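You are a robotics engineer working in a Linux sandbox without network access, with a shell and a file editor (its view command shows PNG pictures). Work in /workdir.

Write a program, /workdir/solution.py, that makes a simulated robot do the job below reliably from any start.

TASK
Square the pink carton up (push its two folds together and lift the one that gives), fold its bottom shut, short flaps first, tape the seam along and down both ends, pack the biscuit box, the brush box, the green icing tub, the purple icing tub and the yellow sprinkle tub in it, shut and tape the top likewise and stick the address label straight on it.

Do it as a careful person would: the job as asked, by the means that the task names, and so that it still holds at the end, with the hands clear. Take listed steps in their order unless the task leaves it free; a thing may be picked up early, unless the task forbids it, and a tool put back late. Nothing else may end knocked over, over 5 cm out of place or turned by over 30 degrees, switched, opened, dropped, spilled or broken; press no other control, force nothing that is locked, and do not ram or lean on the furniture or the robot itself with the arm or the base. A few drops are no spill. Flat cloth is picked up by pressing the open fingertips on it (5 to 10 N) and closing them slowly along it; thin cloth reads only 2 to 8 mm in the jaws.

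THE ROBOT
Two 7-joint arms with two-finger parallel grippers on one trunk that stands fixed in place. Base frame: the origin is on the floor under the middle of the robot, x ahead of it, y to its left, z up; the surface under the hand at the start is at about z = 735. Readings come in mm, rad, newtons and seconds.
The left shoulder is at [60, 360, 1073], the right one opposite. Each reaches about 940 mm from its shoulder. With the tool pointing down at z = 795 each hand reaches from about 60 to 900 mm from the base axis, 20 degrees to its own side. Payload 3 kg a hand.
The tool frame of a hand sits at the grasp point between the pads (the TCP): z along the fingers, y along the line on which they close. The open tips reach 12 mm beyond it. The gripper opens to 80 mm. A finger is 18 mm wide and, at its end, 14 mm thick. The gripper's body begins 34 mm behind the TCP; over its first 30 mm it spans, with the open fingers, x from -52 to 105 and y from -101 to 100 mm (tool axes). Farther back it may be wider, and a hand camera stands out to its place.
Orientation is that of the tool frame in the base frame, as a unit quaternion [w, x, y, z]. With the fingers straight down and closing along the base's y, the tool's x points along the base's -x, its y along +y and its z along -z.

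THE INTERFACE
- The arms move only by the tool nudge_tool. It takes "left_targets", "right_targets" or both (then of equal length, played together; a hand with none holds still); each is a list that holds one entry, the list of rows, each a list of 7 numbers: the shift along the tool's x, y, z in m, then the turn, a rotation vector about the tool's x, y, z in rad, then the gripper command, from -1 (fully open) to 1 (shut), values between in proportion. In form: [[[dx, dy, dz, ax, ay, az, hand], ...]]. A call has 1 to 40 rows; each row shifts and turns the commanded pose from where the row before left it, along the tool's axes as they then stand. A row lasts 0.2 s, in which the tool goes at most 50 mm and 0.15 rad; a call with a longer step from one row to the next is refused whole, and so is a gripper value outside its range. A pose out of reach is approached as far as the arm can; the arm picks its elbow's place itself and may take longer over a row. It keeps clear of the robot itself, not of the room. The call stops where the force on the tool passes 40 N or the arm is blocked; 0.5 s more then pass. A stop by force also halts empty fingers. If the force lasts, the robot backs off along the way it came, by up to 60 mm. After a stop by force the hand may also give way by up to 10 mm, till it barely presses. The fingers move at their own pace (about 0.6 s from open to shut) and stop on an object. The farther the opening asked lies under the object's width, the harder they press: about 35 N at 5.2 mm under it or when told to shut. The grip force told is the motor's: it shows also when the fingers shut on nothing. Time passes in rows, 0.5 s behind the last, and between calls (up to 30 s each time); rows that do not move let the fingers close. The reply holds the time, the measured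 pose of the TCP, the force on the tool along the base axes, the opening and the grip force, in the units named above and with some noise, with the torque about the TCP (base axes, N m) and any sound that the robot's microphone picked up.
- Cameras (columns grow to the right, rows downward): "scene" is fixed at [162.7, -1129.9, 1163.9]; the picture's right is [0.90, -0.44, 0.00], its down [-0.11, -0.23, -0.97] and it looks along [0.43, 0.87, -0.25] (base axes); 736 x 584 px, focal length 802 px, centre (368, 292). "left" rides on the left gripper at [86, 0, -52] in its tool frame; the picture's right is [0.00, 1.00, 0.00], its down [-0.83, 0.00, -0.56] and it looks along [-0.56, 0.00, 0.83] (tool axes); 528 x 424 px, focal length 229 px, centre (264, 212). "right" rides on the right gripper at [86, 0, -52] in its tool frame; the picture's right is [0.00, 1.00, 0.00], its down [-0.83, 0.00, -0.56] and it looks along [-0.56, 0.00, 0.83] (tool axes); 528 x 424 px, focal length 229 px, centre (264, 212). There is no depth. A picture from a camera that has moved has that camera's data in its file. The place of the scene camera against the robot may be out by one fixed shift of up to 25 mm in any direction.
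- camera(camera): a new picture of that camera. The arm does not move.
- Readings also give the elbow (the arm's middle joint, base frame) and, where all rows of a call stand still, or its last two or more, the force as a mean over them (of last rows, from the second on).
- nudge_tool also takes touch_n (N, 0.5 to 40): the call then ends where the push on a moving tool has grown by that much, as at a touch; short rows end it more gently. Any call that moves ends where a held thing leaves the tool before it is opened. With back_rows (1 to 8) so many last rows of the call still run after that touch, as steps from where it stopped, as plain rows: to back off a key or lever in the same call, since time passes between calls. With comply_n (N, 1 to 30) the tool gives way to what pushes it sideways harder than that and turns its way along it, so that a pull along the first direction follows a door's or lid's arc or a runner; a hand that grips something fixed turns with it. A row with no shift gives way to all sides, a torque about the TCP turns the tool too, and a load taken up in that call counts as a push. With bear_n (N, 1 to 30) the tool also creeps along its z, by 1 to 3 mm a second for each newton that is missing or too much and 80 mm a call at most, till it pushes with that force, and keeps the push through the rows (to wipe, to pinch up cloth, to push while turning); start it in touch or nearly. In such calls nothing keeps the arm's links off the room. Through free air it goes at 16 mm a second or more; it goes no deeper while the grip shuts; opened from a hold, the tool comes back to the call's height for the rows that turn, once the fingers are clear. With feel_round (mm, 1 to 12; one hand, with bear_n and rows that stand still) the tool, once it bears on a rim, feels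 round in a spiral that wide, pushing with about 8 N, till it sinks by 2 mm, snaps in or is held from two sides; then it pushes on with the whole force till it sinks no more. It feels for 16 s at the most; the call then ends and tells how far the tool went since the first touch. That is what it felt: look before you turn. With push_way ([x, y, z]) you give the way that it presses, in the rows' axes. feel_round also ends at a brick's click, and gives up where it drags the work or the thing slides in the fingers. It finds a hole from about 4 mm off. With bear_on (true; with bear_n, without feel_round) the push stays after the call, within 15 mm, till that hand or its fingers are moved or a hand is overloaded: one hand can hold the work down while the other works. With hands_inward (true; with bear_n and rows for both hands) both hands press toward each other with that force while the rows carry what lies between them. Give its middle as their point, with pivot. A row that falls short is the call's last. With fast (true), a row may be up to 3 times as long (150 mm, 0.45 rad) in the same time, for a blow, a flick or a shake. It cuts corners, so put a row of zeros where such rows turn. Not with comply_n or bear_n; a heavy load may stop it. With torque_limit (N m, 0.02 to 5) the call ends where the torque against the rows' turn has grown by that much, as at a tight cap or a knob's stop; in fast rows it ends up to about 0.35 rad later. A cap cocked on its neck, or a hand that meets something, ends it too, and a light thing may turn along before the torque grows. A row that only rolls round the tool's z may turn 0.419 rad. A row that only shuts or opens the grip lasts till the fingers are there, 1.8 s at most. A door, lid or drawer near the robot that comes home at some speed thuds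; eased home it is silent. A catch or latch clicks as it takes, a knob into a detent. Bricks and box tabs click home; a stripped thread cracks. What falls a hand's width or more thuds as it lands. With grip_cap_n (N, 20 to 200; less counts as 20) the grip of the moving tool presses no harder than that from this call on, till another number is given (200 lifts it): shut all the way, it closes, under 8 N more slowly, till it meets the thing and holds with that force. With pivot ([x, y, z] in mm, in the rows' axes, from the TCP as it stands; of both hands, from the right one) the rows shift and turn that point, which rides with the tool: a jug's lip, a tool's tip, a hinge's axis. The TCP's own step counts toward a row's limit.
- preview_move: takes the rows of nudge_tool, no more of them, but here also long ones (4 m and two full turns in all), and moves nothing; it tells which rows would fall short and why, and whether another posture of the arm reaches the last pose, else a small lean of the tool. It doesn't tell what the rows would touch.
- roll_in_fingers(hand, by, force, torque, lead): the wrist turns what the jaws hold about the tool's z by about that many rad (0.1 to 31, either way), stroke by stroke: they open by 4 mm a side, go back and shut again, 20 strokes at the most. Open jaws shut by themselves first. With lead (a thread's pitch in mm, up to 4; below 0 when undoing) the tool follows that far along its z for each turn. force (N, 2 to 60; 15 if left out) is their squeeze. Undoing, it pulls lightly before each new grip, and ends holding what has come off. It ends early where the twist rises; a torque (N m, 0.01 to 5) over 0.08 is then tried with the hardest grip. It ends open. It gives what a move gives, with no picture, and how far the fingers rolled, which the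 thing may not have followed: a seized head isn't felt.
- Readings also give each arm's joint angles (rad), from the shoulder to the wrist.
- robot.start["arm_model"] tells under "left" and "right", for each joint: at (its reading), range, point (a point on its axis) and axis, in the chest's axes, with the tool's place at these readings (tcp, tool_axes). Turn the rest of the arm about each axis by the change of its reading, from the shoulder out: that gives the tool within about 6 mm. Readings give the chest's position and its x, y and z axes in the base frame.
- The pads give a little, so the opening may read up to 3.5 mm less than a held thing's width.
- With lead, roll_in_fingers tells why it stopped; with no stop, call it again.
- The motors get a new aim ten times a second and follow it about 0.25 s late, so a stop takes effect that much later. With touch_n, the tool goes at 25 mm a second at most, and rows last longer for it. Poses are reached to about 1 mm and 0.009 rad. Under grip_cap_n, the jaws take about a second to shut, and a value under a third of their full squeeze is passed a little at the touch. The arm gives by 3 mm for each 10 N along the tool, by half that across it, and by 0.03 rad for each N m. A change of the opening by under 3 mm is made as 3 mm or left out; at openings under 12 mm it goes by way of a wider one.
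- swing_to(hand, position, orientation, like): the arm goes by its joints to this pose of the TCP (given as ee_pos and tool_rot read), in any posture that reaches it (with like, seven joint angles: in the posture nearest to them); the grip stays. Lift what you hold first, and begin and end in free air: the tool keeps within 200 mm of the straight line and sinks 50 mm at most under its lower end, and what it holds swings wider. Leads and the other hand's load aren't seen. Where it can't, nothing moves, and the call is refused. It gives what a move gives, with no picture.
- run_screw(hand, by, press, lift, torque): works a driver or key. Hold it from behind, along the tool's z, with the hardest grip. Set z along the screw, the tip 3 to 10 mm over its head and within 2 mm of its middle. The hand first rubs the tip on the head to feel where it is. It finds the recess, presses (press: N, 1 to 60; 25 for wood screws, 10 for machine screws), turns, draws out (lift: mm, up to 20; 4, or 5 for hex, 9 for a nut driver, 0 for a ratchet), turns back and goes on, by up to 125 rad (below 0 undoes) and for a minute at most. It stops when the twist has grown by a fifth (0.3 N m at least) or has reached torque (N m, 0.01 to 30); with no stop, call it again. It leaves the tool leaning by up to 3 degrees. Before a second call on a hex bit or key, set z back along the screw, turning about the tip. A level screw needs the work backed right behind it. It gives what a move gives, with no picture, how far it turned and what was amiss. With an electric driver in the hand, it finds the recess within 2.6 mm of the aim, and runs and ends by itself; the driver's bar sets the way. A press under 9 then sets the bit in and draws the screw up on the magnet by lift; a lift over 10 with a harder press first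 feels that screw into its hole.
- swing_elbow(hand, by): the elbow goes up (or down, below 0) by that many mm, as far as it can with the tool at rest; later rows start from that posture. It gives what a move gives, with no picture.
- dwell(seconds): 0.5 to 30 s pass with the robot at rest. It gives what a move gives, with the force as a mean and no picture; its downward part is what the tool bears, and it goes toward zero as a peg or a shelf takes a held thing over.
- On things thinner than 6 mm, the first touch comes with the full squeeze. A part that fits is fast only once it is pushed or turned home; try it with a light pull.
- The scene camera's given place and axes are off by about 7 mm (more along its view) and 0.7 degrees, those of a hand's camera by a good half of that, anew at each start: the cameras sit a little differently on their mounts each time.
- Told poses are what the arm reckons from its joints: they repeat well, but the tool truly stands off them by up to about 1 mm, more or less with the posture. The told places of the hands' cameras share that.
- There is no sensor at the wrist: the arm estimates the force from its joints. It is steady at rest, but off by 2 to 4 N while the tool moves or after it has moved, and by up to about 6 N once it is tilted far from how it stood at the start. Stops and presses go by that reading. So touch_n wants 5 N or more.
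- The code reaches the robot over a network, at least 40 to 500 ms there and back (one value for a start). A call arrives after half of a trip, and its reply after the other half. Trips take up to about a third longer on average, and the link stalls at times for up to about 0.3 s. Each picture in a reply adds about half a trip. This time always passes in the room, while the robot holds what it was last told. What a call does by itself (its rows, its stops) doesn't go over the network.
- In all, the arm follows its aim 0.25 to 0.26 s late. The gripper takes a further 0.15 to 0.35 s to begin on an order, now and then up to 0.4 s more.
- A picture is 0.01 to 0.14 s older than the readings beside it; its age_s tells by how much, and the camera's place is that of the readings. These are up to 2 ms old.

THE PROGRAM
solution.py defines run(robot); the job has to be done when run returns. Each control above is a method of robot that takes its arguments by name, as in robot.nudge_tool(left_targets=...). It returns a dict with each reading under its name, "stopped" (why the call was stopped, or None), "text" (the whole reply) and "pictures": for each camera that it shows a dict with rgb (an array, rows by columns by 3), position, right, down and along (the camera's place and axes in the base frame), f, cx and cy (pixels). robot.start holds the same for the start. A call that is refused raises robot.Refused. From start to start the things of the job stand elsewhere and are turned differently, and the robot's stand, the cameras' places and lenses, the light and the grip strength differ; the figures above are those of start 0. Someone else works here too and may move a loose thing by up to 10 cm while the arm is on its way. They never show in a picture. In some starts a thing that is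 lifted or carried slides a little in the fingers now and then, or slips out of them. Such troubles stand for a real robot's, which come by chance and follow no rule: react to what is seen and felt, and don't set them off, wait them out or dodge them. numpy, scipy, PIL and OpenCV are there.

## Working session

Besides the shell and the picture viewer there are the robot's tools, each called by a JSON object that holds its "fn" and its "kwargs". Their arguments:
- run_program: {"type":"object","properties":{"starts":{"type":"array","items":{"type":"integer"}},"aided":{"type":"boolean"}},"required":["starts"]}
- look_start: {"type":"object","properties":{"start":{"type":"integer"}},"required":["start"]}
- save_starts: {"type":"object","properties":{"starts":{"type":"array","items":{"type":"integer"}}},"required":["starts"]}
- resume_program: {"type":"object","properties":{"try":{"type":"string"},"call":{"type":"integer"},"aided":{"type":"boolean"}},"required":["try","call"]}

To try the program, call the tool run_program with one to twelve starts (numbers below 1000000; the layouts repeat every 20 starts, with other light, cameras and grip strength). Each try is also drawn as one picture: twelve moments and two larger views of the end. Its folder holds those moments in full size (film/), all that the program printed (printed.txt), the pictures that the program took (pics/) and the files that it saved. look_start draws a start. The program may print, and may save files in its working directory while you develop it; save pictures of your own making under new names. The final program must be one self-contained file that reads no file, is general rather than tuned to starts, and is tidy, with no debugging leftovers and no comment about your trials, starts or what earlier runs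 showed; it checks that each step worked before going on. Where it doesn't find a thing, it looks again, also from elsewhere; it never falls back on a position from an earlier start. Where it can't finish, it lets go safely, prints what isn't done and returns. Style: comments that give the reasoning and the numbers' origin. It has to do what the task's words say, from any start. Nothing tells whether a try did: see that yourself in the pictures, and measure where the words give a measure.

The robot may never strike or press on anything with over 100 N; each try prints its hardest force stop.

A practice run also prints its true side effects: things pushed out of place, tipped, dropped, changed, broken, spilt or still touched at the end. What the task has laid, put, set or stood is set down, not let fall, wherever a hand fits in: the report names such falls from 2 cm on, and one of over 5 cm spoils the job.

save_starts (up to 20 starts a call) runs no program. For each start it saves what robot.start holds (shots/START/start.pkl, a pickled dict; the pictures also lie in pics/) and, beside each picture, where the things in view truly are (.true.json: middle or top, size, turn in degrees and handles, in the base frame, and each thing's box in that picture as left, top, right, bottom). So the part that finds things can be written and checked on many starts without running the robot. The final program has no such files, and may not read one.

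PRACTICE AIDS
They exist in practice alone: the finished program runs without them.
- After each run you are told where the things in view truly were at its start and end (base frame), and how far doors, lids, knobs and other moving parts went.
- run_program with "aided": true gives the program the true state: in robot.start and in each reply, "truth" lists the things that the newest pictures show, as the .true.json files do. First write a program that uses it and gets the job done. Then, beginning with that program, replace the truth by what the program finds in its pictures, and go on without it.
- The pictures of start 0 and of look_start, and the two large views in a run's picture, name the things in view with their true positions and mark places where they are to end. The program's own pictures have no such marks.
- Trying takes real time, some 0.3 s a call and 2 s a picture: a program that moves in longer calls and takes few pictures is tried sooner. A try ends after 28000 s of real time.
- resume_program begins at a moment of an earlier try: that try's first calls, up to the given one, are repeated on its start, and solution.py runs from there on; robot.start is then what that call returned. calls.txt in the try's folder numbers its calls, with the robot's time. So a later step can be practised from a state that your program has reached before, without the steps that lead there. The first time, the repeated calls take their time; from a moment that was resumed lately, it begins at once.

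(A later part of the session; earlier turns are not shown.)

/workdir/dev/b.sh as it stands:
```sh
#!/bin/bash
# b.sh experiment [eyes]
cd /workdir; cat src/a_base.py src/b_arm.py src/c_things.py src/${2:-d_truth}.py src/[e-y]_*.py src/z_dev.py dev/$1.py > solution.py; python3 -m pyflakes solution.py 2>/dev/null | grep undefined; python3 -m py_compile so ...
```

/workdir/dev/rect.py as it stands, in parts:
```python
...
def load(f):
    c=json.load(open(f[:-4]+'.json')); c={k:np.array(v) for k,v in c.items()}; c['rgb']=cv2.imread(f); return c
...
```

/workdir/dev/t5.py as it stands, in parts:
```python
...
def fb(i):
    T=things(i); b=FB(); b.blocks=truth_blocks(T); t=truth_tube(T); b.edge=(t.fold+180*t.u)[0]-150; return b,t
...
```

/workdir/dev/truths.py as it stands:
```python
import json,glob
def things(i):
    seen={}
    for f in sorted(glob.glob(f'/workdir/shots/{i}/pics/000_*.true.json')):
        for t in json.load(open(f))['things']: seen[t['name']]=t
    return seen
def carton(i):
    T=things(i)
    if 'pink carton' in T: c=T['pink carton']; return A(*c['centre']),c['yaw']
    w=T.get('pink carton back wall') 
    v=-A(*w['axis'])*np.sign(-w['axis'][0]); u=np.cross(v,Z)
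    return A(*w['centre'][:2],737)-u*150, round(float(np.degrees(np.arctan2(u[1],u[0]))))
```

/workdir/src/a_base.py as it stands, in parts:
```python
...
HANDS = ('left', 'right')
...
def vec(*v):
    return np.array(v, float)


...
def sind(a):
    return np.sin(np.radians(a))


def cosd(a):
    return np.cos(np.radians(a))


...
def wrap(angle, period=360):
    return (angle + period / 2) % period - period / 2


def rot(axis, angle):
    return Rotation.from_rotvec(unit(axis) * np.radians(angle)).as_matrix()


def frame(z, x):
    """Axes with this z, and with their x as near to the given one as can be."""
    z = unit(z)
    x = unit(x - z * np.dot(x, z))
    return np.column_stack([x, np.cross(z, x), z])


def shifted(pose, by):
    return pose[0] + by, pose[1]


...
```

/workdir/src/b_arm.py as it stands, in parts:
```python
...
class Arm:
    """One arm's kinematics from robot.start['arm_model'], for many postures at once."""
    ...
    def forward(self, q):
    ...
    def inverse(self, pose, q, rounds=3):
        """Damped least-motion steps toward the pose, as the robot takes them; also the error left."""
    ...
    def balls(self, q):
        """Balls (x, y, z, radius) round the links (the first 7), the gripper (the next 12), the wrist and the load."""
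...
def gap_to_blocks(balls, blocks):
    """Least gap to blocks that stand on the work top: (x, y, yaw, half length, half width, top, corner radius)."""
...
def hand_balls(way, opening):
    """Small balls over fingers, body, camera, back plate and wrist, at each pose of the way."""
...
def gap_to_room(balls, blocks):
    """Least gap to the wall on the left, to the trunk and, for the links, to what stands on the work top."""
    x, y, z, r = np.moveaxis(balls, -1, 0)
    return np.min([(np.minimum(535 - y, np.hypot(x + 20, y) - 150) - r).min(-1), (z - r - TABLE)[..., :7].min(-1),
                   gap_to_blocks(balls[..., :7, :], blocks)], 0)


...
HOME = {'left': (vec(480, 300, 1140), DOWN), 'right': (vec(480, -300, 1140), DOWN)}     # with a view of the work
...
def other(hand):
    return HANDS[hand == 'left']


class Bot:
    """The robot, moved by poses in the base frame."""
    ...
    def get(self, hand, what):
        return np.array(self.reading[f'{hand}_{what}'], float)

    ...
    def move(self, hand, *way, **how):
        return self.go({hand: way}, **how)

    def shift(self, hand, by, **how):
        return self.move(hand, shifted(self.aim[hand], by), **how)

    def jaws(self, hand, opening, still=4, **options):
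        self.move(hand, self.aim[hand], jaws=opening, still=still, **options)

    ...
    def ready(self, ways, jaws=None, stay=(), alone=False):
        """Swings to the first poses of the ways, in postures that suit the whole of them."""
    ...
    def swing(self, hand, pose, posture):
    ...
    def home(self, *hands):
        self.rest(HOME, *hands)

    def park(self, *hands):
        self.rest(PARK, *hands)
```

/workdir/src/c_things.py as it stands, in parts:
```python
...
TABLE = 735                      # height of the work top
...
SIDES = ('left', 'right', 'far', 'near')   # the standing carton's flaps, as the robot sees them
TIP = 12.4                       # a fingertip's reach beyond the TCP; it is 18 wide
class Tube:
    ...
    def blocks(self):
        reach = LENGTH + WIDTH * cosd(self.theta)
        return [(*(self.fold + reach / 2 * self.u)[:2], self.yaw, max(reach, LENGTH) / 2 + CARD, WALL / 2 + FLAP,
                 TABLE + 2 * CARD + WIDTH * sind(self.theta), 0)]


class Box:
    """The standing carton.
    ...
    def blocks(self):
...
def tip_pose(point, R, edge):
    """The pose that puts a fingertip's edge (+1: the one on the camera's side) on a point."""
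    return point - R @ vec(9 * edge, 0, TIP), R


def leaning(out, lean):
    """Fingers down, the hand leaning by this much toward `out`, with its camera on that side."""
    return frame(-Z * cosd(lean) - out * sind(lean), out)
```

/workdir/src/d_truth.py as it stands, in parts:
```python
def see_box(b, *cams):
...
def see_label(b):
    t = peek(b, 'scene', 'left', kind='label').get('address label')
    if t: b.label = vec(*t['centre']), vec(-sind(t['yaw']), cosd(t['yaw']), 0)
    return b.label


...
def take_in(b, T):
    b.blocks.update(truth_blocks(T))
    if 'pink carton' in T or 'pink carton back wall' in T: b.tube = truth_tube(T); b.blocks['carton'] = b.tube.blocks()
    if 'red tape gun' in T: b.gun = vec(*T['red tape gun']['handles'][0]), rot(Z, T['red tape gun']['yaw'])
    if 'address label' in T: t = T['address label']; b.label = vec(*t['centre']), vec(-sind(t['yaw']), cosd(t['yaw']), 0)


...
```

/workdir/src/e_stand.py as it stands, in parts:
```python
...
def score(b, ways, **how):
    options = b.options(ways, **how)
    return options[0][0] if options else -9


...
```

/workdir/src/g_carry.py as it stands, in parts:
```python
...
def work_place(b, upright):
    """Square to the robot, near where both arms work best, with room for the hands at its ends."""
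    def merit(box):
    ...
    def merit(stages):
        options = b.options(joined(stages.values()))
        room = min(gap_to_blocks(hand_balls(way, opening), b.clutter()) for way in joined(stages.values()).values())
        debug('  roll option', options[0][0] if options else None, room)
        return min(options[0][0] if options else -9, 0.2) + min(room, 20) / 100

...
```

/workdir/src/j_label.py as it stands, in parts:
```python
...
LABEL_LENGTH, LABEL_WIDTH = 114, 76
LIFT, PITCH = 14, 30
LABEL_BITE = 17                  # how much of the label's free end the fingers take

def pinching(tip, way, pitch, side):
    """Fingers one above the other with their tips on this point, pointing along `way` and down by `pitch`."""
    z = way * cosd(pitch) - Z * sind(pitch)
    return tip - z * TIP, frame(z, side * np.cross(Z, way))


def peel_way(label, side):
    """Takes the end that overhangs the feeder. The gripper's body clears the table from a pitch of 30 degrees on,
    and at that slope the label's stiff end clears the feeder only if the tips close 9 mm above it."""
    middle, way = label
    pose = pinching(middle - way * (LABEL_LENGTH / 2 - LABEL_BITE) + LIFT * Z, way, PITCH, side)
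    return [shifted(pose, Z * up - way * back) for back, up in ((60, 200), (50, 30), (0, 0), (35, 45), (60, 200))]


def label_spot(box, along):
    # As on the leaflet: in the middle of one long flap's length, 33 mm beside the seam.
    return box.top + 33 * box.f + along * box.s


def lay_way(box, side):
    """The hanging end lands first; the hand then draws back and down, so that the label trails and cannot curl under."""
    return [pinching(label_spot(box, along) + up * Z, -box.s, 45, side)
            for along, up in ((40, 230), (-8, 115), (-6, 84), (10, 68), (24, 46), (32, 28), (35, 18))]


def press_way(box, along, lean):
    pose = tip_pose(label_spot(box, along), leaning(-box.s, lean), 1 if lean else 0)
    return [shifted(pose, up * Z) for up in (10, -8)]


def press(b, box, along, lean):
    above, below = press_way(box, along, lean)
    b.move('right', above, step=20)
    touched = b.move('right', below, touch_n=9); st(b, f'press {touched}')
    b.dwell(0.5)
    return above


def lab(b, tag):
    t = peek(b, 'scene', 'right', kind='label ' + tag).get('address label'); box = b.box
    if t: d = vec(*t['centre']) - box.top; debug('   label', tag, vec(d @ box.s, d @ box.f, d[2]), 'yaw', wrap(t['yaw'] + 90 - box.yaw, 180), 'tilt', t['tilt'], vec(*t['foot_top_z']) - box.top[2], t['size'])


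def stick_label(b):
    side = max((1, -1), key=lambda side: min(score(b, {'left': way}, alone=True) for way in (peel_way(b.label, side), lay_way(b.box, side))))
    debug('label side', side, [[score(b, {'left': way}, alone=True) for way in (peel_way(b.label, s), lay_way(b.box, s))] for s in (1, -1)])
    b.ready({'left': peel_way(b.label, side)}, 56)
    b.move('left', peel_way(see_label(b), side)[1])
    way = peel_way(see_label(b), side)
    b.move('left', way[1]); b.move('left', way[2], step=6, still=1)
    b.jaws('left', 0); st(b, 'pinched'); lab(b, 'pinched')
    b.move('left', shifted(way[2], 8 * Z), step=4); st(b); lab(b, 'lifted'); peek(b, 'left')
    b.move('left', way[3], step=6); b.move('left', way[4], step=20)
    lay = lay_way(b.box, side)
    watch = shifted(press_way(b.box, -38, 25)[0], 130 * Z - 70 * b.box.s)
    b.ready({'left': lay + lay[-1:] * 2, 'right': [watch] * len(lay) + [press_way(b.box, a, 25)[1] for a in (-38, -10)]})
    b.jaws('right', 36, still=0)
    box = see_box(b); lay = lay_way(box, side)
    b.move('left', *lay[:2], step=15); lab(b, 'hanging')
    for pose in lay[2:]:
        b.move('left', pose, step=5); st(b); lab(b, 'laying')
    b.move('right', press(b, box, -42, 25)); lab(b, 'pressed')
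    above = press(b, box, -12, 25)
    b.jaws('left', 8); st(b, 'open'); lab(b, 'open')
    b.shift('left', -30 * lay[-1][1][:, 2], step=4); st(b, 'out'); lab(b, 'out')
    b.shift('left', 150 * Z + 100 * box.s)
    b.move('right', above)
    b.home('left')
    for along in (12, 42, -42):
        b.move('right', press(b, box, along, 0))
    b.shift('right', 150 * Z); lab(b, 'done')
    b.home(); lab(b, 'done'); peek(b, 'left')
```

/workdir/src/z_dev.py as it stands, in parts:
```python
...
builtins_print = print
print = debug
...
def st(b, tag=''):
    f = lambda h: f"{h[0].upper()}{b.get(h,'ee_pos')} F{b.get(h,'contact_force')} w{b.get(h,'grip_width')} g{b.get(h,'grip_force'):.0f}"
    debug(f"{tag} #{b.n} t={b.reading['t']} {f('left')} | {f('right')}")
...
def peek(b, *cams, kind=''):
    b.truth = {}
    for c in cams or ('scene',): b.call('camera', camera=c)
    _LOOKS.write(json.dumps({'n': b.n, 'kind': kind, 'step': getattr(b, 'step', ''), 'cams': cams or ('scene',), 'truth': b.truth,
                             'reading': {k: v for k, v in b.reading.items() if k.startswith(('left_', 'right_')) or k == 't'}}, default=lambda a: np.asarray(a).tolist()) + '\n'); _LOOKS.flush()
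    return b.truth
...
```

```bash
cd /workdir; grep '^ready' runs/070_start14/log.txt | tail -8 | cut -c1-200; cat dev/off2.py; python3 - <<'E'
import json,sys,pickle
exec(open('/workdir/dev/off2.py').read())
d=[json.loads(l) for l in open('runs/070_start14/looks.jsonl')][-1]['reading']
print(d['left_joint angles'],d['left_elbow'],d['left_ee_pos'])
s=pickle.load(open('shots/14/start.pkl','rb'))
arm=Arm(s['arm_model']['left'],vec(*s['chest position']),1)
q=np.array(d['left_joint angles']); print(arm.limits.T); print(arm.balls(q)[0][:7]); 
qh=arm.inverse(HOME['left'],arm.zero[None],20)[0][0]
tr=np.linspace(q,qh,9); print(arm.forward(tr)[0]); print(gap_to_room(arm.balls(tr),[]))
E
```

```text
ready ['left', 'right'] 0.71 [[0.05, -0.42, 0.08, 2.33, 0.04, 1.24, 0.11], [0.09, -0.42, 0.04, 2.33, 0.02, 1.24, 0.13]]
ready ['left'] 0.13 [[-0.14, -0.68, 0.47, 2.84, -2.54, 0.09, -1.8]]
ready ['left', 'right'] 0.34 [[0.29, -0.34, 0.38, 2.41, 1.09, 0.82, -0.02], [0.01, -0.51, 0.32, 2.66, 0.72, 0.96, -1.69]]
ready ['left', 'right'] 0.34 [[0.06, -0.38, 0.58, 2.4, 1.16, 0.89, -0.05], [0.01, -0.51, 0.32, 2.66, 0.72, 0.96, -1.69]]
ready ['left', 'right'] 0.34 [[0.59, -0.32, 0.11, 2.42, 1.0, 0.74, 0.03], [0.01, -0.51, 0.32, 2.66, 0.72, 0.96, -1.69]]
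ready ['left', 'right'] 0.32 [[0.29, -0.34, 0.38, 2.41, 1.09, 0.82, -0.02], [0.27, -0.49, 0.08, 2.68, 0.59, 0.89, -1.59]]
ready ['left', 'right'] 0.32 [[0.06, -0.38, 0.58, 2.4, 1.16, 0.89, -0.05], [0.27, -0.49, 0.08, 2.68, 0.59, 0.89, -1.59]]
ready ['left', 'right'] 0.32 [[0.59, -0.32, 0.11, 2.42, 1.0, 0.74, 0.03], [0.27, -0.49, 0.08, 2.68, 0.59, 0.89, -1.59]]
import sys,time
src=open('/workdir/solution.py').read().replace("_LOG = open('log.txt', 'w')","_LOG = sys.stdout")
exec(src)
arms={k:Arm(MODEL[k],vec(0,0,1073),sd) for k,sd in zip(HANDS,(1,-1))}
NOW={'left': vec(0.27, -0.4, -0.07, 2.36, -0.03, 1.18, 0.22), 'right': vec(0.06, -0.4, 0.11, 2.36, 0.05, 1.18, 0.15)}
[-0.143, -0.681, 0.469, 2.84, -2.515, 0.091, -1.826] [-75.1, 303.0, 1365.0] [419.9, 244.9, 1030.1]
[[-2.9 -1.7 -2.9  0.1 -2.9 -0.6 -3.6]
 [ 2.9  1.7  2.9  3.   2.9  3.1  2.1]]
[ -71.3  341.2 1236.7   65. ]
[[ 419.7  245.  1030. ]
 [ 464.5  234.1 1080.1]
 [ 500.5  247.4 1126.5]
 [ 523.7  277.1 1159.4]
 [ 532.6  311.5 1174. ]
 [ 528.6  338.3 1171.1]
 [ 515.3  347.5 1157.5]
 [ 497.4  334.3 1143.3]
 [ 480.   300.1 1139.8]]
[ 66.8  77.2  88.   99.  110.1 112.1 109.5 107.3 105.4]
```

```bash
cd /workdir; cat dev/t5.py | head -30; python3 - <<'E'
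s=open('src/j_label.py').read()
a=s.index("def peel_way"); 
s=s[:a]+'''def peel_way(label, side):
    """Takes the end that overhangs the feeder. The gripper's body clears the table from a pitch of 30 degrees on,
    and at that slope the label's stiff end clears the feeder only if the tips close 14 mm above it."""
    middle, way = label
    pose = pinching(middle - way * (LABEL_LENGTH / 2 - LABEL_BITE) + 14 * Z, way, 30, side)
    return [shifted(pose, Z * up - way * back) for back, up in ((0, 200), (50, 30), (0, 0), (25, 45), (0, 200))]


def label_spot(box, out, along):
    # As on the leaflet: in the middle of one long flap's length, 33 mm beside the seam.
    return box.top + 33 * box.f + along * out


def lay_way(box, out, side):
    """The hanging end lands first; the hand then draws back (toward `out`) and down, so that the label trails."""
    return [pinching(label_spot(box, out, along) + up * Z, -out, 45, side)
            for along, up in ((50, 190), (-2, 115), (0, 84), (16, 68), (30, 46), (38, 28), (41, 18))]


def press_way(box, out, along, lean):
    pose = tip_pose(label_spot(box, out, along), leaning(-out, lean), 1 if lean else 0)
    return [shifted(pose, up * Z) for up in (10, -8)]


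def press(b, hand, way):
    """Comes down to a touch and 3 mm on, which is some 10 N."""
    b.move(hand, way[0], step=20)
    touched = b.move(hand, way[1], touch_n=6)
    b.shift(hand, -3 * Z, still=3); st(b, f'press {touched}')


def lab(b, tag):
    t = peek(b, 'scene', 'right', kind='label ' + tag).get('address label'); box = b.box
    if t: d = vec(*t['centre']) - box.top; debug('   label', tag, vec(d @ box.s, d @ box.f, d[2]), 'yaw', wrap(t['yaw'] + 90 - box.yaw, 180), 'tilt', t['tilt'], vec(*t['foot_top_z']) - box.top[2])


def stick_label(b):
    def outward(hand):
        return b.box.s * (1 if hand == 'left' else -1)

    def whole(hand, side):
        return {hand: peel_way(b.label, side) + lay_way(b.box, outward(hand), side)}

    hand, side = max(((hand, side) for hand in HANDS for side in (1, -1)), key=lambda c: score(b, whole(*c), alone=True))
    debug('label', hand, side, score(b, whole(hand, side), alone=True))
    helper = other(hand)
    b.park(helper)
    b.ready(whole(hand, side), 56)
    b.move(hand, peel_way(see_label(b), side)[1])
    way = peel_way(see_label(b), side)
    b.move(hand, way[1]); b.move(hand, way[2], step=6, still=1)
    b.jaws(hand, 0); st(b, 'pinched'); lab(b, 'pinched')
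    b.move(hand, way[3], step=6)
    out = outward(hand)
    lay = lay_way(b.box, out, side)
    b.move(hand, way[4], lay[0], step=25)
    watch = shifted(press_way(b.box, out, -38, 25)[0], 130 * Z - 70 * out)
    b.ready({hand: lay + lay[-1:] * 2, helper: [watch] * len(lay) + [press_way(b.box, out, a, 25)[1] for a in (-38, -10)]}, 36, stay=(hand,))
    box = see_box(b); out = outward(hand); lay = lay_way(box, out, side)
    b.move(hand, *lay[:2], step=15); lab(b, 'hanging')
    b.move(hand, *lay[2:], step=5); lab(b, 'laid')
    first, second = (press_way(box, out, along, 25) for along in (-40, -8))
    press(b, helper, first); b.move(helper, first[0])
    press(b, helper, second)
    b.jaws(hand, 8); st(b, 'open'); lab(b, 'open')
    b.shift(hand, -30 * lay[-1][1][:, 2], step=3); st(b, 'out'); lab(b, 'out')
    b.shift(hand, 150 * Z + 100 * out)
    b.move(helper, second[0])
    b.park(hand)
    for along in (15, 42, -15, -42):
        way = press_way(box, out, along, 0)
        press(b, helper, way); b.move(helper, way[0])
    b.shift(helper, 150 * Z); lab(b, 'done')
    b.home(); lab(b, 'done'); peek(b, 'left')
'''
s=s.replace("LIFT, PITCH = 14, 30\n","")
open('src/j_label.py','w').write(s)
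E
dev/b.sh e32; cat > dev/t6.py <<'E'
exec(open('/workdir/dev/t5.py').read().split('if __name__')[0].split('\nfor i in')[0])
debug=lambda *a:0
for i in range(20):
    b=fb(i); T=things(i); t=T['address label']; b.label = vec(*t['centre']), vec(-sind(t['yaw']), cosd(t['yaw']), 0)
    b.blocks={'feeder':b.blocks['feeder']}; b.box=work_place(b,True)
    builtins_print(i,b.label[0],t['yaw'],b.box.rim,[round(float(score(b,{h:peel_way(b.label,sd)+lay_way(b.box,b.box.s*(1 if h=='left' else -1),sd)},alone=True)),2) for h in HANDS for sd in (1,-1)])
E
python3 dev/t6.py 2>&1 | tail -22
```

```text
exec(open('/workdir/dev/off2.py').read())
A=vec
exec(open('/workdir/dev/truths.py').read())
class FB:
    def clutter(s,but=None): return [k for n,v in s.blocks.items() if n!=but for k in v]
    def options(s,ways,**how): return plan(arms,NOW,ways,s.clutter(),**how)
_d=debug
def debug(*a): pass
def fb(i):
    T=things(i); b=FB(); b.blocks=truth_blocks(T); t=truth_tube(T); b.edge=(t.fold+180*t.u)[0]-150; return b,t
if __name__=='__main__':
  for i in range(20):
    b,t=fb(i); r=room_for(b,t); o=b.options(joined(square_ways(t).values()))
    sq=Tube(*(t.fold+90*t.u)[:2],t.yaw,90); g=work_place(b,False); w=upend_ways(sq,g); o2=b.options(w)
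    builtins_print(i,(t.fold+180*t.u)[:2],round(t.yaw),'room %.0f'%r,'sq %.2f'%(o[0][0] if o else -9),'goal',g.rim[:2],'up %.2f'%(o2[0][0] if o2 else -9),[round(float(gap_to_blocks(hand_balls(w[h],20),b.clutter()))) for h in HANDS])
Traceback (most recent call last):
  File "/workdir/dev/t6.py", line 4, in <module>
    b=fb(i); T=things(i); t=T['address label']; b.label = vec(*t['centre']), vec(-sind(t['yaw']), cosd(t['yaw']), 0)
                                                ^^^^^^^
AttributeError: 'tuple' object has no attribute 'label' and no __dict__ for setting new attributes
```

```bash
cd /workdir; sed -i 's/b=fb(i); T=/b,_=fb(i); T=/' dev/t6.py; python3 dev/t6.py 2>&1 | tail -22
```

```text
0 [811. 202. 810.] -84.0 [510. -45. 839.] [-0.87, -0.13, -3.06, 0.02]
1 [575. 345. 810.] -108.0 [440. -45. 839.] [-1.44, 0.13, -9.0, -9.0]
2 [630. 345. 810.] -90.0 [510. -45. 839.] [-0.94, -0.98, -2.2, -0.11]
3 [728. 268. 810.] -99.0 [510. -45. 839.] [-1.08, -0.33, -24.21, -0.37]
4 [744. 262. 810.] -62.0 [510. -45. 839.] [-0.88, -0.17, 0.02, 0.14]
5 [642. 274. 810.] -82.0 [520. -55. 839.] [-1.42, -1.42, -2.17, 0.18]
6 [560. 237. 810.] -67.0 [440. -95. 839.] [-1.5, -1.68, -1.55, -0.05]
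7 [636. 270. 810.] -117.0 [500. -45. 839.] [-1.28, 0.28, -9.0, -9.0]
8 [726. 233. 810.] -98.0 [510. -45. 839.] [-1.09, -0.71, -2.24, 0.08]
9 [590. 284. 810.] -53.0 [450. -65. 839.] [-1.15, -1.07, -0.31, -0.08]
10 [662. 273. 810.] -82.0 [500. -45. 839.] [-1.23, -1.23, -1.91, 0.21]
11 [695. 291. 810.] -97.0 [580. -35. 839.] [-0.69, -0.58, -12.49, -0.02]
12 [770. 215. 810.] -86.0 [510. -45. 839.] [-1.07, -0.4, -2.89, 0.14]
13 [711. 234. 810.] -64.0 [510. -45. 839.] [-1.14, -0.48, -0.09, 0.22]
14 [530. 245. 810.] -90.0 [440. -55. 839.] [-0.55, -0.55, -1.2, -0.1]
15 [619. 203. 810.] -93.0 [440. -45. 839.] [-0.62, -0.57, -1.11, -0.06]
16 [665. 294. 810.] -102.0 [510. -45. 839.] [-0.9, -0.09, -2.15, -2.16]
17 [748. 240. 810.] -72.0 [580. -45. 839.] [-0.69, -0.35, -0.36, 0.17]
18 [551. 240. 810.] -113.0 [450. -65. 839.] [-1.16, 0.0, -1.41, -0.11]
19 [601. 339. 810.] -76.0 [490. -45. 839.] [-1.47, -1.42, -1.73, 0.08]
```

```bash
cd /workdir; python3 - <<'E'
s=open('src/j_label.py').read()
a=s.index("    def whole(hand, side)"); e=s.index("    b.move(hand, peel_way(see_label(b), side)[1])")
s=s[:a]+'''    def merit(hand, side):
        return min(score(b, {hand: way}, alone=True) for way in (peel_way(b.label, side), lay_way(b.box, outward(hand), side)))

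    hand, side = max(((hand, side) for hand in HANDS for side in (1, -1)), key=lambda c: merit(*c))
    debug('label', hand, side, merit(hand, side))
    helper = other(hand)
    b.park(helper)
    b.ready({hand: peel_way(b.label, side)}, 56)
'''+s[e:]
s=s.replace("b.move(hand, way[4], lay[0], step=25)","b.move(hand, way[4], step=25)").replace("for a in (-38, -10)]}, 36, stay=(hand,))","for a in (-38, -10)]})\n    b.jaws(helper, 36, still=0)")
open('src/j_label.py','w').write(s)
E
cat > dev/e33.py <<'E'
def run(robot):
    b = Bot(robot); take_in(b, b.truth); b.park('right'); side = -1; hand = 'left'
    b.ready({hand: peel_way(b.label, side)}, 56); way = peel_way(b.label, side)
    def sw(tag):
        q = b.get(hand, 'joint angles'); p0 = b.aim[hand]
        qh = b.arms[hand].inverse(HOME[hand], b.arms[hand].zero[None], 20)[0][0]
        ok = b.swing(hand, HOME[hand], qh); builtins_print(tag, ok, q)
        if ok: builtins_print('  back', b.swing(hand, p0, q))
        return ok
    sw('empty high'); b.move(hand, shifted(way[0], -60 * b.label[1])); sw('empty back')
    b.move(hand, way[1]); b.move(hand, way[2], step=6, still=1); b.jaws(hand, 0); b.move(hand, way[3], step=6); b.move(hand, way[4], step=25)
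    sw('held high')
    b.move(hand, shifted(way[0], -60 * b.label[1])); sw('held back')
    b.move(hand, shifted(way[0], 60 * b.label[1] + 60 * Z)); sw('held fwd')
E
dev/b.sh e33; sed -i 's/peel_way(b.label,sd)+lay_way(b.box,b.box.s\*(1 if h==.left. else -1),sd)},alone=True)),2) for h in HANDS for sd in (1,-1)\]/w},alone=True)),2) for h in HANDS for sd in (1,-1) for w in (peel_way(b.label,sd),lay_way(b.box,b.box.s*(1 if h=="left" else -1),sd))]/' dev/t6.py; python3 dev/t6.py 2>&1 | tail -22
```

```text
0 [811. 202. 810.] -84.0 [510. -45. 839.] [0.44, 0.31, 0.43, 0.85, 0.03, 0.75, 0.03, 0.46]
1 [575. 345. 810.] -108.0 [440. -45. 839.] [0.12, 0.22, 0.13, 0.65, -9.0, 0.54, -9.0, 0.37]
2 [630. 345. 810.] -90.0 [510. -45. 839.] [-0.92, 0.31, -0.98, 0.85, -0.1, 0.75, -0.1, 0.46]
3 [728. 268. 810.] -99.0 [510. -45. 839.] [-0.09, 0.31, -0.33, 0.85, -0.44, 0.75, -0.33, 0.46]
4 [744. 262. 810.] -62.0 [510. -45. 839.] [0.79, 0.31, 0.79, 0.85, 0.15, 0.75, 0.14, 0.46]
5 [642. 274. 810.] -82.0 [520. -55. 839.] [0.23, 0.35, 0.23, 0.89, 0.38, 0.77, 0.38, 0.44]
6 [560. 237. 810.] -67.0 [440. -95. 839.] [0.35, 0.31, 0.35, 0.73, 0.61, 0.49, 0.63, 0.42]
7 [636. 270. 810.] -117.0 [500. -45. 839.] [-0.33, 0.29, 0.28, 0.82, -9.0, 0.72, -9.0, 0.48]
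8 [726. 233. 810.] -98.0 [510. -45. 839.] [-0.22, 0.31, -0.2, 0.85, 0.13, 0.75, 0.13, 0.46]
9 [590. 284. 810.] -53.0 [450. -65. 839.] [0.47, 0.25, 0.47, 0.7, 0.41, 0.55, 0.4, 0.34]
10 [662. 273. 810.] -82.0 [500. -45. 839.] [0.23, 0.29, 0.23, 0.82, 0.34, 0.72, 0.34, 0.48]
11 [695. 291. 810.] -97.0 [580. -35. 839.] [-0.33, 0.38, -0.58, 0.84, -0.02, 0.88, -0.02, 0.29]
12 [770. 215. 810.] -86.0 [510. -45. 839.] [0.31, 0.31, 0.3, 0.85, 0.17, 0.75, 0.17, 0.46]
13 [711. 234. 810.] -64.0 [510. -45. 839.] [0.79, 0.31, 0.79, 0.85, 0.35, 0.75, 0.35, 0.46]
14 [530. 245. 810.] -90.0 [440. -55. 839.] [0.14, 0.23, 0.14, 0.66, 0.52, 0.53, 0.37, 0.36]
15 [619. 203. 810.] -93.0 [440. -45. 839.] [0.12, 0.22, 0.12, 0.65, 0.39, 0.54, 0.44, 0.37]
16 [665. 294. 810.] -102.0 [510. -45. 839.] [-0.3, 0.31, -0.09, 0.85, -0.16, 0.75, -0.19, 0.46]
17 [748. 240. 810.] -72.0 [580. -45. 839.] [0.64, 0.39, 0.62, 0.83, 0.22, 0.89, 0.22, 0.36]
18 [551. 240. 810.] -113.0 [450. -65. 839.] [0.0, 0.25, 0.0, 0.7, 0.29, 0.55, 0.29, 0.34]
19 [601. 339. 810.] -76.0 [490. -45. 839.] [0.21, 0.27, 0.21, 0.79, 0.3, 0.68, 0.29, 0.3]
```

{"fn": "run_program", "kwargs": {"starts": [14,18], "aided": true}}

```text
start 14: the program ran to its end; ended at 39 s after 18 calls; force stops 0; side effects: parcel label is still touched; picture: runs/071_start14/film.png
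truly, at the start (base frame, mm): pink carton middle [415.0, 15.0, 737.0], turned -90.0 degrees; biscuit box middle [661.0, 51.0, 752.0], turned 150.0 degrees; pink carton inside top [370.0, 15.0, 813.0], turned -90.0 degrees; brush box middle [590.0, -120.0, 745.0], turned -90.0 degrees; green icing tub middle [623.0, -237.0, 753.0], turned -70.0 degrees; purple icing tub middle [318.0, 321.0, 753.0], turned -89.0 degrees; yellow sprinkle tub middle [319.0, 161.0, 753.0], turned 170.0 degrees; address label middle [530.0, 245.0, 810.0], turned -90.0 degrees; carton leaflet middle [769.0, -245.0, 868.0], turned -90.0 degrees; label feeder middle [556.0, 245.0, 772.0], turned -90.0 degrees; pink carton back top flap middle [504.0, -135.0, 746.0], turned to 0.0 degrees (shut 90.0, open 0.0); pink carton right top flap middle [500.0, -165.0, 739.0], turned to -0.0 degrees (shut 90.0, open 0.0); pink carton left top flap middle [500.0, 45.0, 743.0], turned to 0.0 degrees (shut 90.0, open 0.0); pink carton left wall middle [415.0, 45.0, 743.0], turned to 2.0 degrees (shut 90.0, open 0.0); pink carton front top flap middle [504.0, 15.0, 737.0], turned to 0.0 degrees (shut 90.0, open 0.0); red tape gun middle [454.0, -386.0, 764.0], turned 10.0 degrees
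truly, at the end (base frame, mm): pink carton middle [415.0, 15.0, 737.0], turned -90.0 degrees; biscuit box middle [661.0, 51.0, 752.0], turned 150.0 degrees; pink carton inside top [370.0, 15.0, 813.0], turned -90.0 degrees; brush box middle [590.0, -120.0, 745.0], turned -90.0 degrees; green icing tub middle [623.0, -237.0, 753.0], turned -70.0 degrees; purple icing tub middle [318.0, 321.0, 753.0], turned -89.0 degrees; yellow sprinkle tub middle [319.0, 161.0, 753.0], turned 170.0 degrees; address label middle [585.0, 245.0, 1051.0], turned -90.0 degrees; label feeder middle [556.0, 245.0, 772.0], turned -90.0 degrees; pink carton left top flap middle [500.0, 45.0, 743.0], turned to 0.0 degrees (shut 90.0, open 0.0); pink carton left wall middle [415.0, 45.0, 743.0], turned to 2.0 degrees (shut 90.0, open 0.0); pink carton front top flap middle [504.0, 15.0, 737.0], turned to 0.0 degrees (shut 90.0, open 0.0)
truly, parts that move: pink carton back top flap turns from 90 (shut) to 0 (open) degrees: 0 at the start, 0 to 0 on the way, 0 at the end; pink carton right top flap turns from 90 (shut) to 0 (open) degrees: -0 at the start, -0 to -0 on the way, -0 at the end; pink carton left top flap turns from 90 (shut) to 0 (open) degrees: 0 at the start, 0 to 0 on the way, 0 at the end; pink carton left wall turns from 90 (shut) to 0 (open) degrees: 2 at the start, 2 to 2 on the way, 2 at the end; pink carton front top flap turns from 90 (shut) to 0 (open) degrees: 0 at the start, 0 to 0 on the way, 0 at the end; pink carton left bottom flap turns from 90 (shut) to 0 (open) degrees: 0 at the start, 0 to 0 on the way, 0 at the end; pink carton front bottom flap turns from 90 (shut) to 0 (open) degrees: 0 at the start, 0 to 0 on the way, 0 at the end; pink carton back wall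 turns from 90 (shut) to 0 (open) degrees: 178 at the start, 178 to 178 on the way, 178 at the end
empty high True [ 0.2 -0.4  0.1  2.7 -2.4  0.3 -2.2]
  back True
empty back True [ 0.1 -0.7  0.2  2.9 -2.3  0.2 -2.2]
  back True
held high False [ 0.1 -0.4  0.1  2.7 -2.4  0.3 -2.1]
held back False [ 0.1 -0.7  0.2  2.9 -2.3  0.2 -2.2]
held fwd False [-0.  -0.3  0.1  2.5 -2.2  0.1 -2.4]

start 18: the program ran to its end; ended at 49 s after 19 calls; force stops 0; side effects: parcel label is still touched; picture: runs/071_start18/film.png
truly, at the start (base frame, mm): pink carton middle [507.0, -26.0, 737.0], turned -92.0 degrees; biscuit box middle [736.0, 146.0, 752.0], turned 76.0 degrees; pink carton inside top [462.0, -25.0, 813.0], turned -92.0 degrees; brush box middle [713.0, -104.0, 745.0], turned -96.0 degrees; green icing tub middle [726.0, -247.0, 753.0], turned -1.0 degrees; purple icing tub middle [403.0, 214.0, 753.0], turned -36.0 degrees; yellow sprinkle tub middle [437.0, 345.0, 753.0], turned -63.0 degrees; address label middle [551.0, 240.0, 810.0], turned -113.0 degrees; red tape gun middle [560.0, -368.0, 764.0], turned 6.0 degrees; pink carton back top flap middle [590.0, -180.0, 746.0], turned to 0.0 degrees (shut 90.0, open 0.0); label feeder middle [575.0, 230.0, 772.0], turned -113.0 degrees; pink carton back wall middle [501.0, -176.0, 746.0], turned to 178.0 degrees (shut 90.0, open 0.0); pink carton right wall middle [500.0, -207.0, 739.0], turned to 2.0 degrees (shut 90.0, open 0.0); pink carton right bottom flap middle [415.0, -203.0, 739.0], turned to -0.0 degrees (shut 90.0, open 0.0); pink carton back bottom flap middle [412.0, -173.0, 746.0], turned to 0.0 degrees (shut 90.0, open 0.0); pink carton front top flap middle [596.0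, -30.0, 737.0], turned to 0.0 degrees (shut 90.0, open 0.0)
truly, at the end (base frame, mm): pink carton middle [507.0, -26.0, 737.0], turned -92.0 degrees; biscuit box middle [736.0, 146.0, 752.0], turned 76.0 degrees; pink carton inside top [462.0, -25.0, 813.0], turned -92.0 degrees; brush box middle [713.0, -104.0, 745.0], turned -96.0 degrees; green icing tub middle [726.0, -247.0, 753.0], turned -1.0 degrees; purple icing tub middle [403.0, 214.0, 753.0], turned -36.0 degrees; yellow sprinkle tub middle [437.0, 345.0, 753.0], turned -63.0 degrees; address label middle [598.0, 219.0, 1051.0], turned -113.0 degrees; label feeder middle [575.0, 230.0, 772.0], turned -113.0 degrees; pink carton left wall middle [508.0, 4.0, 743.0], turned to 2.0 degrees (shut 90.0, open 0.0); pink carton left top flap middle [593.0, 0.0, 743.0], turned to 0.0 degrees (shut 90.0, open 0.0); pink carton left bottom flap middle [423.0, 7.0, 743.0], turned to 0.0 degrees (shut 90.0, open 0.0); red tape gun middle [560.0, -368.0, 764.0], turned 6.0 degrees; pink carton front top flap middle [596.0, -30.0, 737.0], turned to 0.0 degrees (shut 90.0, open 0.0)
truly, parts that move: pink carton back top flap turns from 90 (shut) to 0 (open) degrees: 0 at the start, 0 to 0 on the way, 0 at the end; pink carton back wall turns from 90 (shut) to 0 (open) degrees: 178 at the start, 178 to 178 on the way, 178 at the end; pink carton right wall turns from 90 (shut) to 0 (open) degrees: 2 at the start, 2 to 2 on the way, 2 at the end; pink carton right bottom flap turns from 90 (shut) to 0 (open) degrees: -0 at the start, -0 to -0 on the way, -0 at the end; pink carton back bottom flap turns from 90 (shut) to 0 (open) degrees: 0 at the start, 0 to 0 on the way, 0 at the end; pink carton front top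 flap turns from 90 (shut) to 0 (open) degrees: 0 at the start, 0 to 0 on the way, 0 at the end; pink carton left wall turns from 90 (shut) to 0 (open) degrees: 2 at the start, 2 to 2 on the way, 2 at the end; pink carton left top flap turns from 90 (shut) to 0 (open) degrees: 0 at the start, 0 to 0 on the way, 0 at the end
empty high True [ 0.2 -0.3  0.1  2.7  2.6  0.2 -1.1]
  back True
empty back True [ 0.2 -0.6  0.   2.8  2.5  0.2 -1. ]
  back True
held high True [ 0.4 -0.3 -0.2  2.6  2.7  0.2 -1.2]
  back True
held back False [ 0.4 -0.6 -0.1  2.8  2.6  0.2 -1.2]
held fwd False [ 0.5 -0.3 -0.2  2.4  2.5  0.1 -1. ]
```

```bash
cd /workdir; cat > dev/t6.py <<'E'
exec(open('/workdir/dev/t5.py').read().split('if __name__')[0].split('\nfor i in')[0])
debug=lambda *a:0
def pin(tip, way, pitch, side, psi):
    z = way * cosd(pitch) - Z * sind(pitch); R = frame(z, side * np.cross(Z, way)) @ rot(Y, psi*side)
    return tip - R[:,2] * TIP, R
def ways(b,h,side,psi,pp,via):
    m,d=b.label; tip=m-d*40+14*Z; out=b.box.s*(1 if h=='left' else -1)
    w=[pin(tip+Z*up-d*back,d,pp,side,psi) for back,up in ((50,130),(50,30),(0,0),(25,45))]
    w+=[pin(tip+200*Z,d,via,side,psi), pin(label_spot(b.box,out,50)+190*Z,-out,max(via,60),side,psi)]
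    return w+[pin(label_spot(b.box,out,a)+up*Z,-out,60,side,psi) for a,up in ((-20,115),(45,25))]
for i in range(20):
    b,_=fb(i); T=things(i); t=T['address label']; b.label = vec(*t['centre']), vec(-sind(t['yaw']), cosd(t['yaw']), 0)
    b.blocks={'feeder':b.blocks['feeder']}; b.box=work_place(b,True)
    r=[]
    for pp in (30,42):
      for psi in (-40,-20,0,20,40):
        s=max((round(float(score(b,{h:ways(b,h,sd,psi,pp,via)},alone=True)),2),h[0]+'+-'[sd<0]+str(via)) for h in HANDS for sd in (1,-1) for via in (40,85))
        r.append('%5.2f%s'%s if s[0]>0 else '    -    ')
    builtins_print('%2d'%i,b.label[0][:2],t['yaw'],' '.join(r),flush=True)
E
time python3 dev/t6.py 2>&1 | tail -22
```

```text
 0 [811. 202.] -84.0  0.45l-85  0.02l-85  0.38l+85  0.35l+85  0.40l+85  0.67l-85  0.41l-85  0.51l+85  0.35l+85  0.39l+85
 1 [575. 345.] -108.0     -         -      0.11l-85  0.14r-85  0.18l+85     -         -      0.29l-85  0.19r-85  0.23l+85
 2 [630. 345.] -90.0     -      0.31l-85     -      0.35l+85  0.36l+85     -      0.41l-85  0.02l-40  0.35l+85  0.35l+85
 3 [728. 268.] -99.0  0.20l-85  0.44l-85     -      0.35l+85  0.36l+85  0.24l-85  0.68l-85  0.33l-85  0.35l+85  0.38l+85
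 4 [744. 262.] -62.0     -      0.14r-40  0.72l+85  0.35l+85  0.36l+85  0.13l+85  0.10r-40  0.77l+85  0.35l+85  0.40l+85
 5 [642. 274.] -82.0  0.38l-85  0.13r-40  0.36r-40  0.38l+85  0.38l+85  0.43l-85  0.11r-40  0.37l+85  0.38l+85  0.38l+85
 6 [560. 237.] -67.0  0.05r-40  0.45r-85  0.50r-40  0.27l+85  0.47l+85  0.03r-40  0.43r-85  0.49r-85  0.40r-85  0.47l+85
 7 [636. 270.] -117.0     -      0.08l-85  0.28l-85  0.22r-85  0.33l+85     -      0.21l-85  0.38l-85  0.28r-85  0.35l+85
 8 [726. 233.] -98.0  0.60l-85  0.32l-85  0.13r-40  0.35l+85  0.39l+85  0.63l-85  0.56l-85  0.17l+85  0.35l+85  0.35l+85
 9 [590. 284.] -53.0  0.09r-40  0.36r-40  0.39l+85  0.42l+85  0.51r+85  0.02r-40  0.38r-40  0.41r-85  0.48r+40  0.51r+85
10 [662. 273.] -82.0  0.42l-85  0.07r-40  0.34r-40  0.36r-40  0.37l+85  0.49l-85  0.21l-85  0.36l+85  0.34r-85  0.37l+40
11 [695. 291.] -97.0  0.06l-85  0.41l-85     -      0.36l+85  0.37l+85  0.08l-85  0.61l-85  0.26l-40  0.48l+85  0.38l+85
12 [770. 215.] -86.0  0.48l-85  0.02l-85  0.31l+85  0.35l+85  0.39l+85  0.69l-85  0.37l-85  0.41l+85  0.35l+85  0.38l+85
13 [711. 234.] -64.0  0.05r-40  0.31r-40  0.67l+85  0.35l+85  0.36l+85  0.07l-85  0.30r-40  0.60l+85  0.35l+85  0.40l+85
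14 [530. 245.] -90.0  0.10l-85  0.23r-40  0.53r-85  0.40r-85  0.27l+85  0.13l-85  0.31r-40  0.51r-85  0.50r-85  0.30l+85
15 [619. 203.] -93.0  0.36l-85  0.24r-40  0.50r-85  0.50r-85  0.35l+40  0.41l-85  0.22r-40  0.50r-85  0.41r-85  0.33l+85
16 [665. 294.] -102.0     -      0.47l-85     -      0.22r-85  0.38l+85     -      0.51l-85  0.28l-85  0.35l+85  0.36l+85
17 [748. 240.] -72.0  0.09l-85  0.12r-40  0.62l+85  0.51l+40  0.48l+85  0.30l-85  0.11l+85  0.69l+85  0.49l+85  0.46l+85
18 [551. 240.] -113.0     -      0.19l-85  0.26r-40  0.37r-85  0.18l+85  0.08l-85  0.21l-85  0.36r-85  0.46r-85  0.21l+85
19 [601. 339.] -76.0  0.25l-40     -      0.30r-40  0.32r-40  0.37l+85  0.30l-40     -      0.30r-40  0.32l+85  0.37l+85
real	1m34.930s
user	1m34.370s
sys	0m0.060s
```

```bash
cd /workdir; cat > src/j_label.py <<'E'


# ---------------------------------------------------------------- the address label

LABEL_LENGTH, LABEL_WIDTH = 114, 76
LABEL_BITE = 17                  # how much of the label's free end the fingers take


def pinching(tip, way, pitch):
    """The left hand's pose that holds the label at this point, running along `way` and down by `pitch`.

    The fingers cross the label at 35 degrees. Straight along it, the wrist would be stretched and could not turn.
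    """
    R = frame(way * cosd(pitch) - Z * sind(pitch), np.cross(Z, way)) @ rot(Y, 35)
    return tip - R[:, 2] * TIP, R


def peel_way(label):
    """Gets under the end that overhangs the feeder, lifts that stiff end as the jaws shut, and draws the label off."""
    middle, way = label
    tip = middle - way * (LABEL_LENGTH / 2 - LABEL_BITE)
    return [pinching(tip + Z * up - way * back, way, pitch) for back, up, pitch in
            ((50, 130, 35), (50, 35, 35), (0, 7, 35), (0, 17, 35), (20, 55, 35), (0, 200, 85))]


def label_spot(box, along):
    # As on the leaflet: in the middle of one long flap's length, 33 mm beside the seam.
    return box.top + 33 * box.f + along * box.s


def lay_way(box):
    """The hanging end lands first; the hand then draws back and down, so that the label trails and cannot curl under."""
    return [pinching(label_spot(box, along) + up * Z, -box.s, pitch) for along, up, pitch in
            ((50, 190, 85), (-10, 120, 55), (-10, 86, 55), (8, 74, 55), (22, 56, 55), (32, 38, 55), (38, 23, 55))]


def press_way(box, along, lean):
    pose = tip_pose(label_spot(box, along), leaning(-box.s, lean), 1 if lean else 0)
    return [shifted(pose, up * Z) for up in (10, -8)]


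def press(b, way):
    """Comes down to a touch and 3 mm on, which is some 10 N."""
    b.move('right', way[0], step=20)
    touched = b.move('right', way[1], touch_n=6)
    b.shift('right', -3 * Z, still=3); st(b, f'press {touched}')


def lab(b, tag):
    t = peek(b, 'scene', 'right', kind='label ' + tag).get('address label'); box = b.box
    if t: d = vec(*t['centre']) - box.top; debug('   label', tag, vec(d @ box.s, d @ box.f, d[2]), 'yaw', wrap(t['yaw'] + 90 - box.yaw, 180), 'tilt', t['tilt'], vec(*t['foot_top_z']) - box.top[2])


def stick_label(b):
    b.park('right')
    b.ready({'left': peel_way(b.label) + lay_way(b.box)}, 50)
    b.move('left', peel_way(see_label(b))[1])
    way = peel_way(see_label(b))
    b.move('left', way[1]); b.move('left', way[2], step=6, still=1)
    b.jaws('left', 14)
    b.move('left', way[3], step=4, still=4, jaws=0); st(b, 'pinched'); lab(b, 'pinched')
    b.move('left', way[4], step=6)
    lay = lay_way(b.box)
    b.move('left', way[5], lay[0], step=25)
    watch = shifted(press_way(b.box, -45, 35)[0], 130 * Z - 70 * b.box.s)
    b.ready({'left': lay + lay[-1:], 'right': [watch] * len(lay) + press_way(b.box, -25, 35)[1:]}, 36, stay=('left',))
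    box = see_box(b); lay = lay_way(box)
    b.move('left', *lay[:2], step=15); lab(b, 'hanging')
    b.move('left', *lay[2:], step=5); lab(b, 'laid')
    first, second = (press_way(box, along, 35) for along in (-45, -25))
    press(b, first); b.move('right', first[0])
    press(b, second)
    b.jaws('left', 8); st(b, 'open'); lab(b, 'open')
    b.move('left', pinching(label_spot(box, 65) + 40 * Z, -box.s, 55), step=3); st(b, 'out'); lab(b, 'out')
    b.shift('left', 150 * Z + 100 * box.s)
    b.move('right', second[0])
    b.park('left')
    for along in (-8, 18, 44, -40):
        way = press_way(box, along, 0)
        press(b, way); b.move('right', way[0])
    b.shift('right', 150 * Z); lab(b, 'done')
    b.home(); lab(b, 'done'); peek(b, 'left')
E
dev/b.sh e32; cat > dev/t6.py <<'E'
exec(open('/workdir/dev/t5.py').read().split('if __name__')[0].split('\nfor i in')[0])
debug=lambda *a:0
box=Box(500,-45,90,True,flaps={k:90 for k in SIDES}); L=hand_balls(lay_way(box)[-1:],8)
for lean in (30,35,40):
  for al in (-45,-25):
    R=hand_balls([shifted(press_way(box,al,lean)[0],-10*Z)],36)
    g=(np.linalg.norm(L[:,None,:3]-R[:,:3],axis=2)-L[:,None,3]-R[:,3]).min()
    builtins_print(lean,al,'hands',g,'L carton',gap_to_blocks(L[6:],box.blocks()),'R carton',gap_to_blocks(R[6:],box.blocks()))
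for i in range(20):
    b,_=fb(i); T=things(i); t=T['address label']; b.label = vec(*t['centre']), vec(-sind(t['yaw']), cosd(t['yaw']), 0)
    b.blocks={'feeder':b.blocks['feeder']}; b.box=work_place(b,True); b.box.flaps={k:90 for k in SIDES}
    H=hand_balls(peel_way(b.label)[1:3],50)
    builtins_print(i,'%.2f'%score(b,{'left':peel_way(b.label)+lay_way(b.box)},alone=True),'carton %.0f table %.0f'%(gap_to_blocks(H,b.box.blocks()),(H[:,2]-H[:,3]).min()-TABLE),end=' | ')
E
python3 dev/t6.py
```

```text
30 -45 hands 23.330823261722983 L carton 8.64255921406921 R carton 29.640560099808724
30 -25 hands 4.776212736328814 L carton 8.64255921406921 R carton 12.78256927259978
35 -45 hands 26.177430268706424 L carton 8.64255921406921 R carton 27.725800217920572
35 -25 hands 13.65091306225667 L carton 8.64255921406921 R carton 8.842895347311458
40 -45 hands 30.13632014141701 L carton 8.64255921406921 R carton 26.84882740921386
40 -25 hands 22.136641817734947 L carton 8.64255921406921 R carton 6.91089950614365
0 0.35 carton 39 table 18 | 1 0.22 carton 182 table 18 | 2 0.32 carton 120 table 18 | 3 0.37 carton 83 table 18 | 4 0.33 carton 26 table 18 | 5 0.37 carton 53 table 18 | 6 0.37 carton 34 table 18 | 7 0.26 carton 144 table 18 | 8 0.34 carton 54 table 18 | 9 0.30 carton 31 table 18 | 10 0.31 carton 46 table 18 | 11 0.45 carton 88 table 18 | 12 0.36 carton 27 table 18 | 13 0.33 carton 2 table 18 | 14 0.23 carton 52 table 18 | 15 0.30 carton 29 table 18 | 16 0.30 carton 114 table 18 | 17 0.46 carton 20 table 18 | 18 0.20 carton 126 table 18 | 19 0.31 carton 80 table 18 | 
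```

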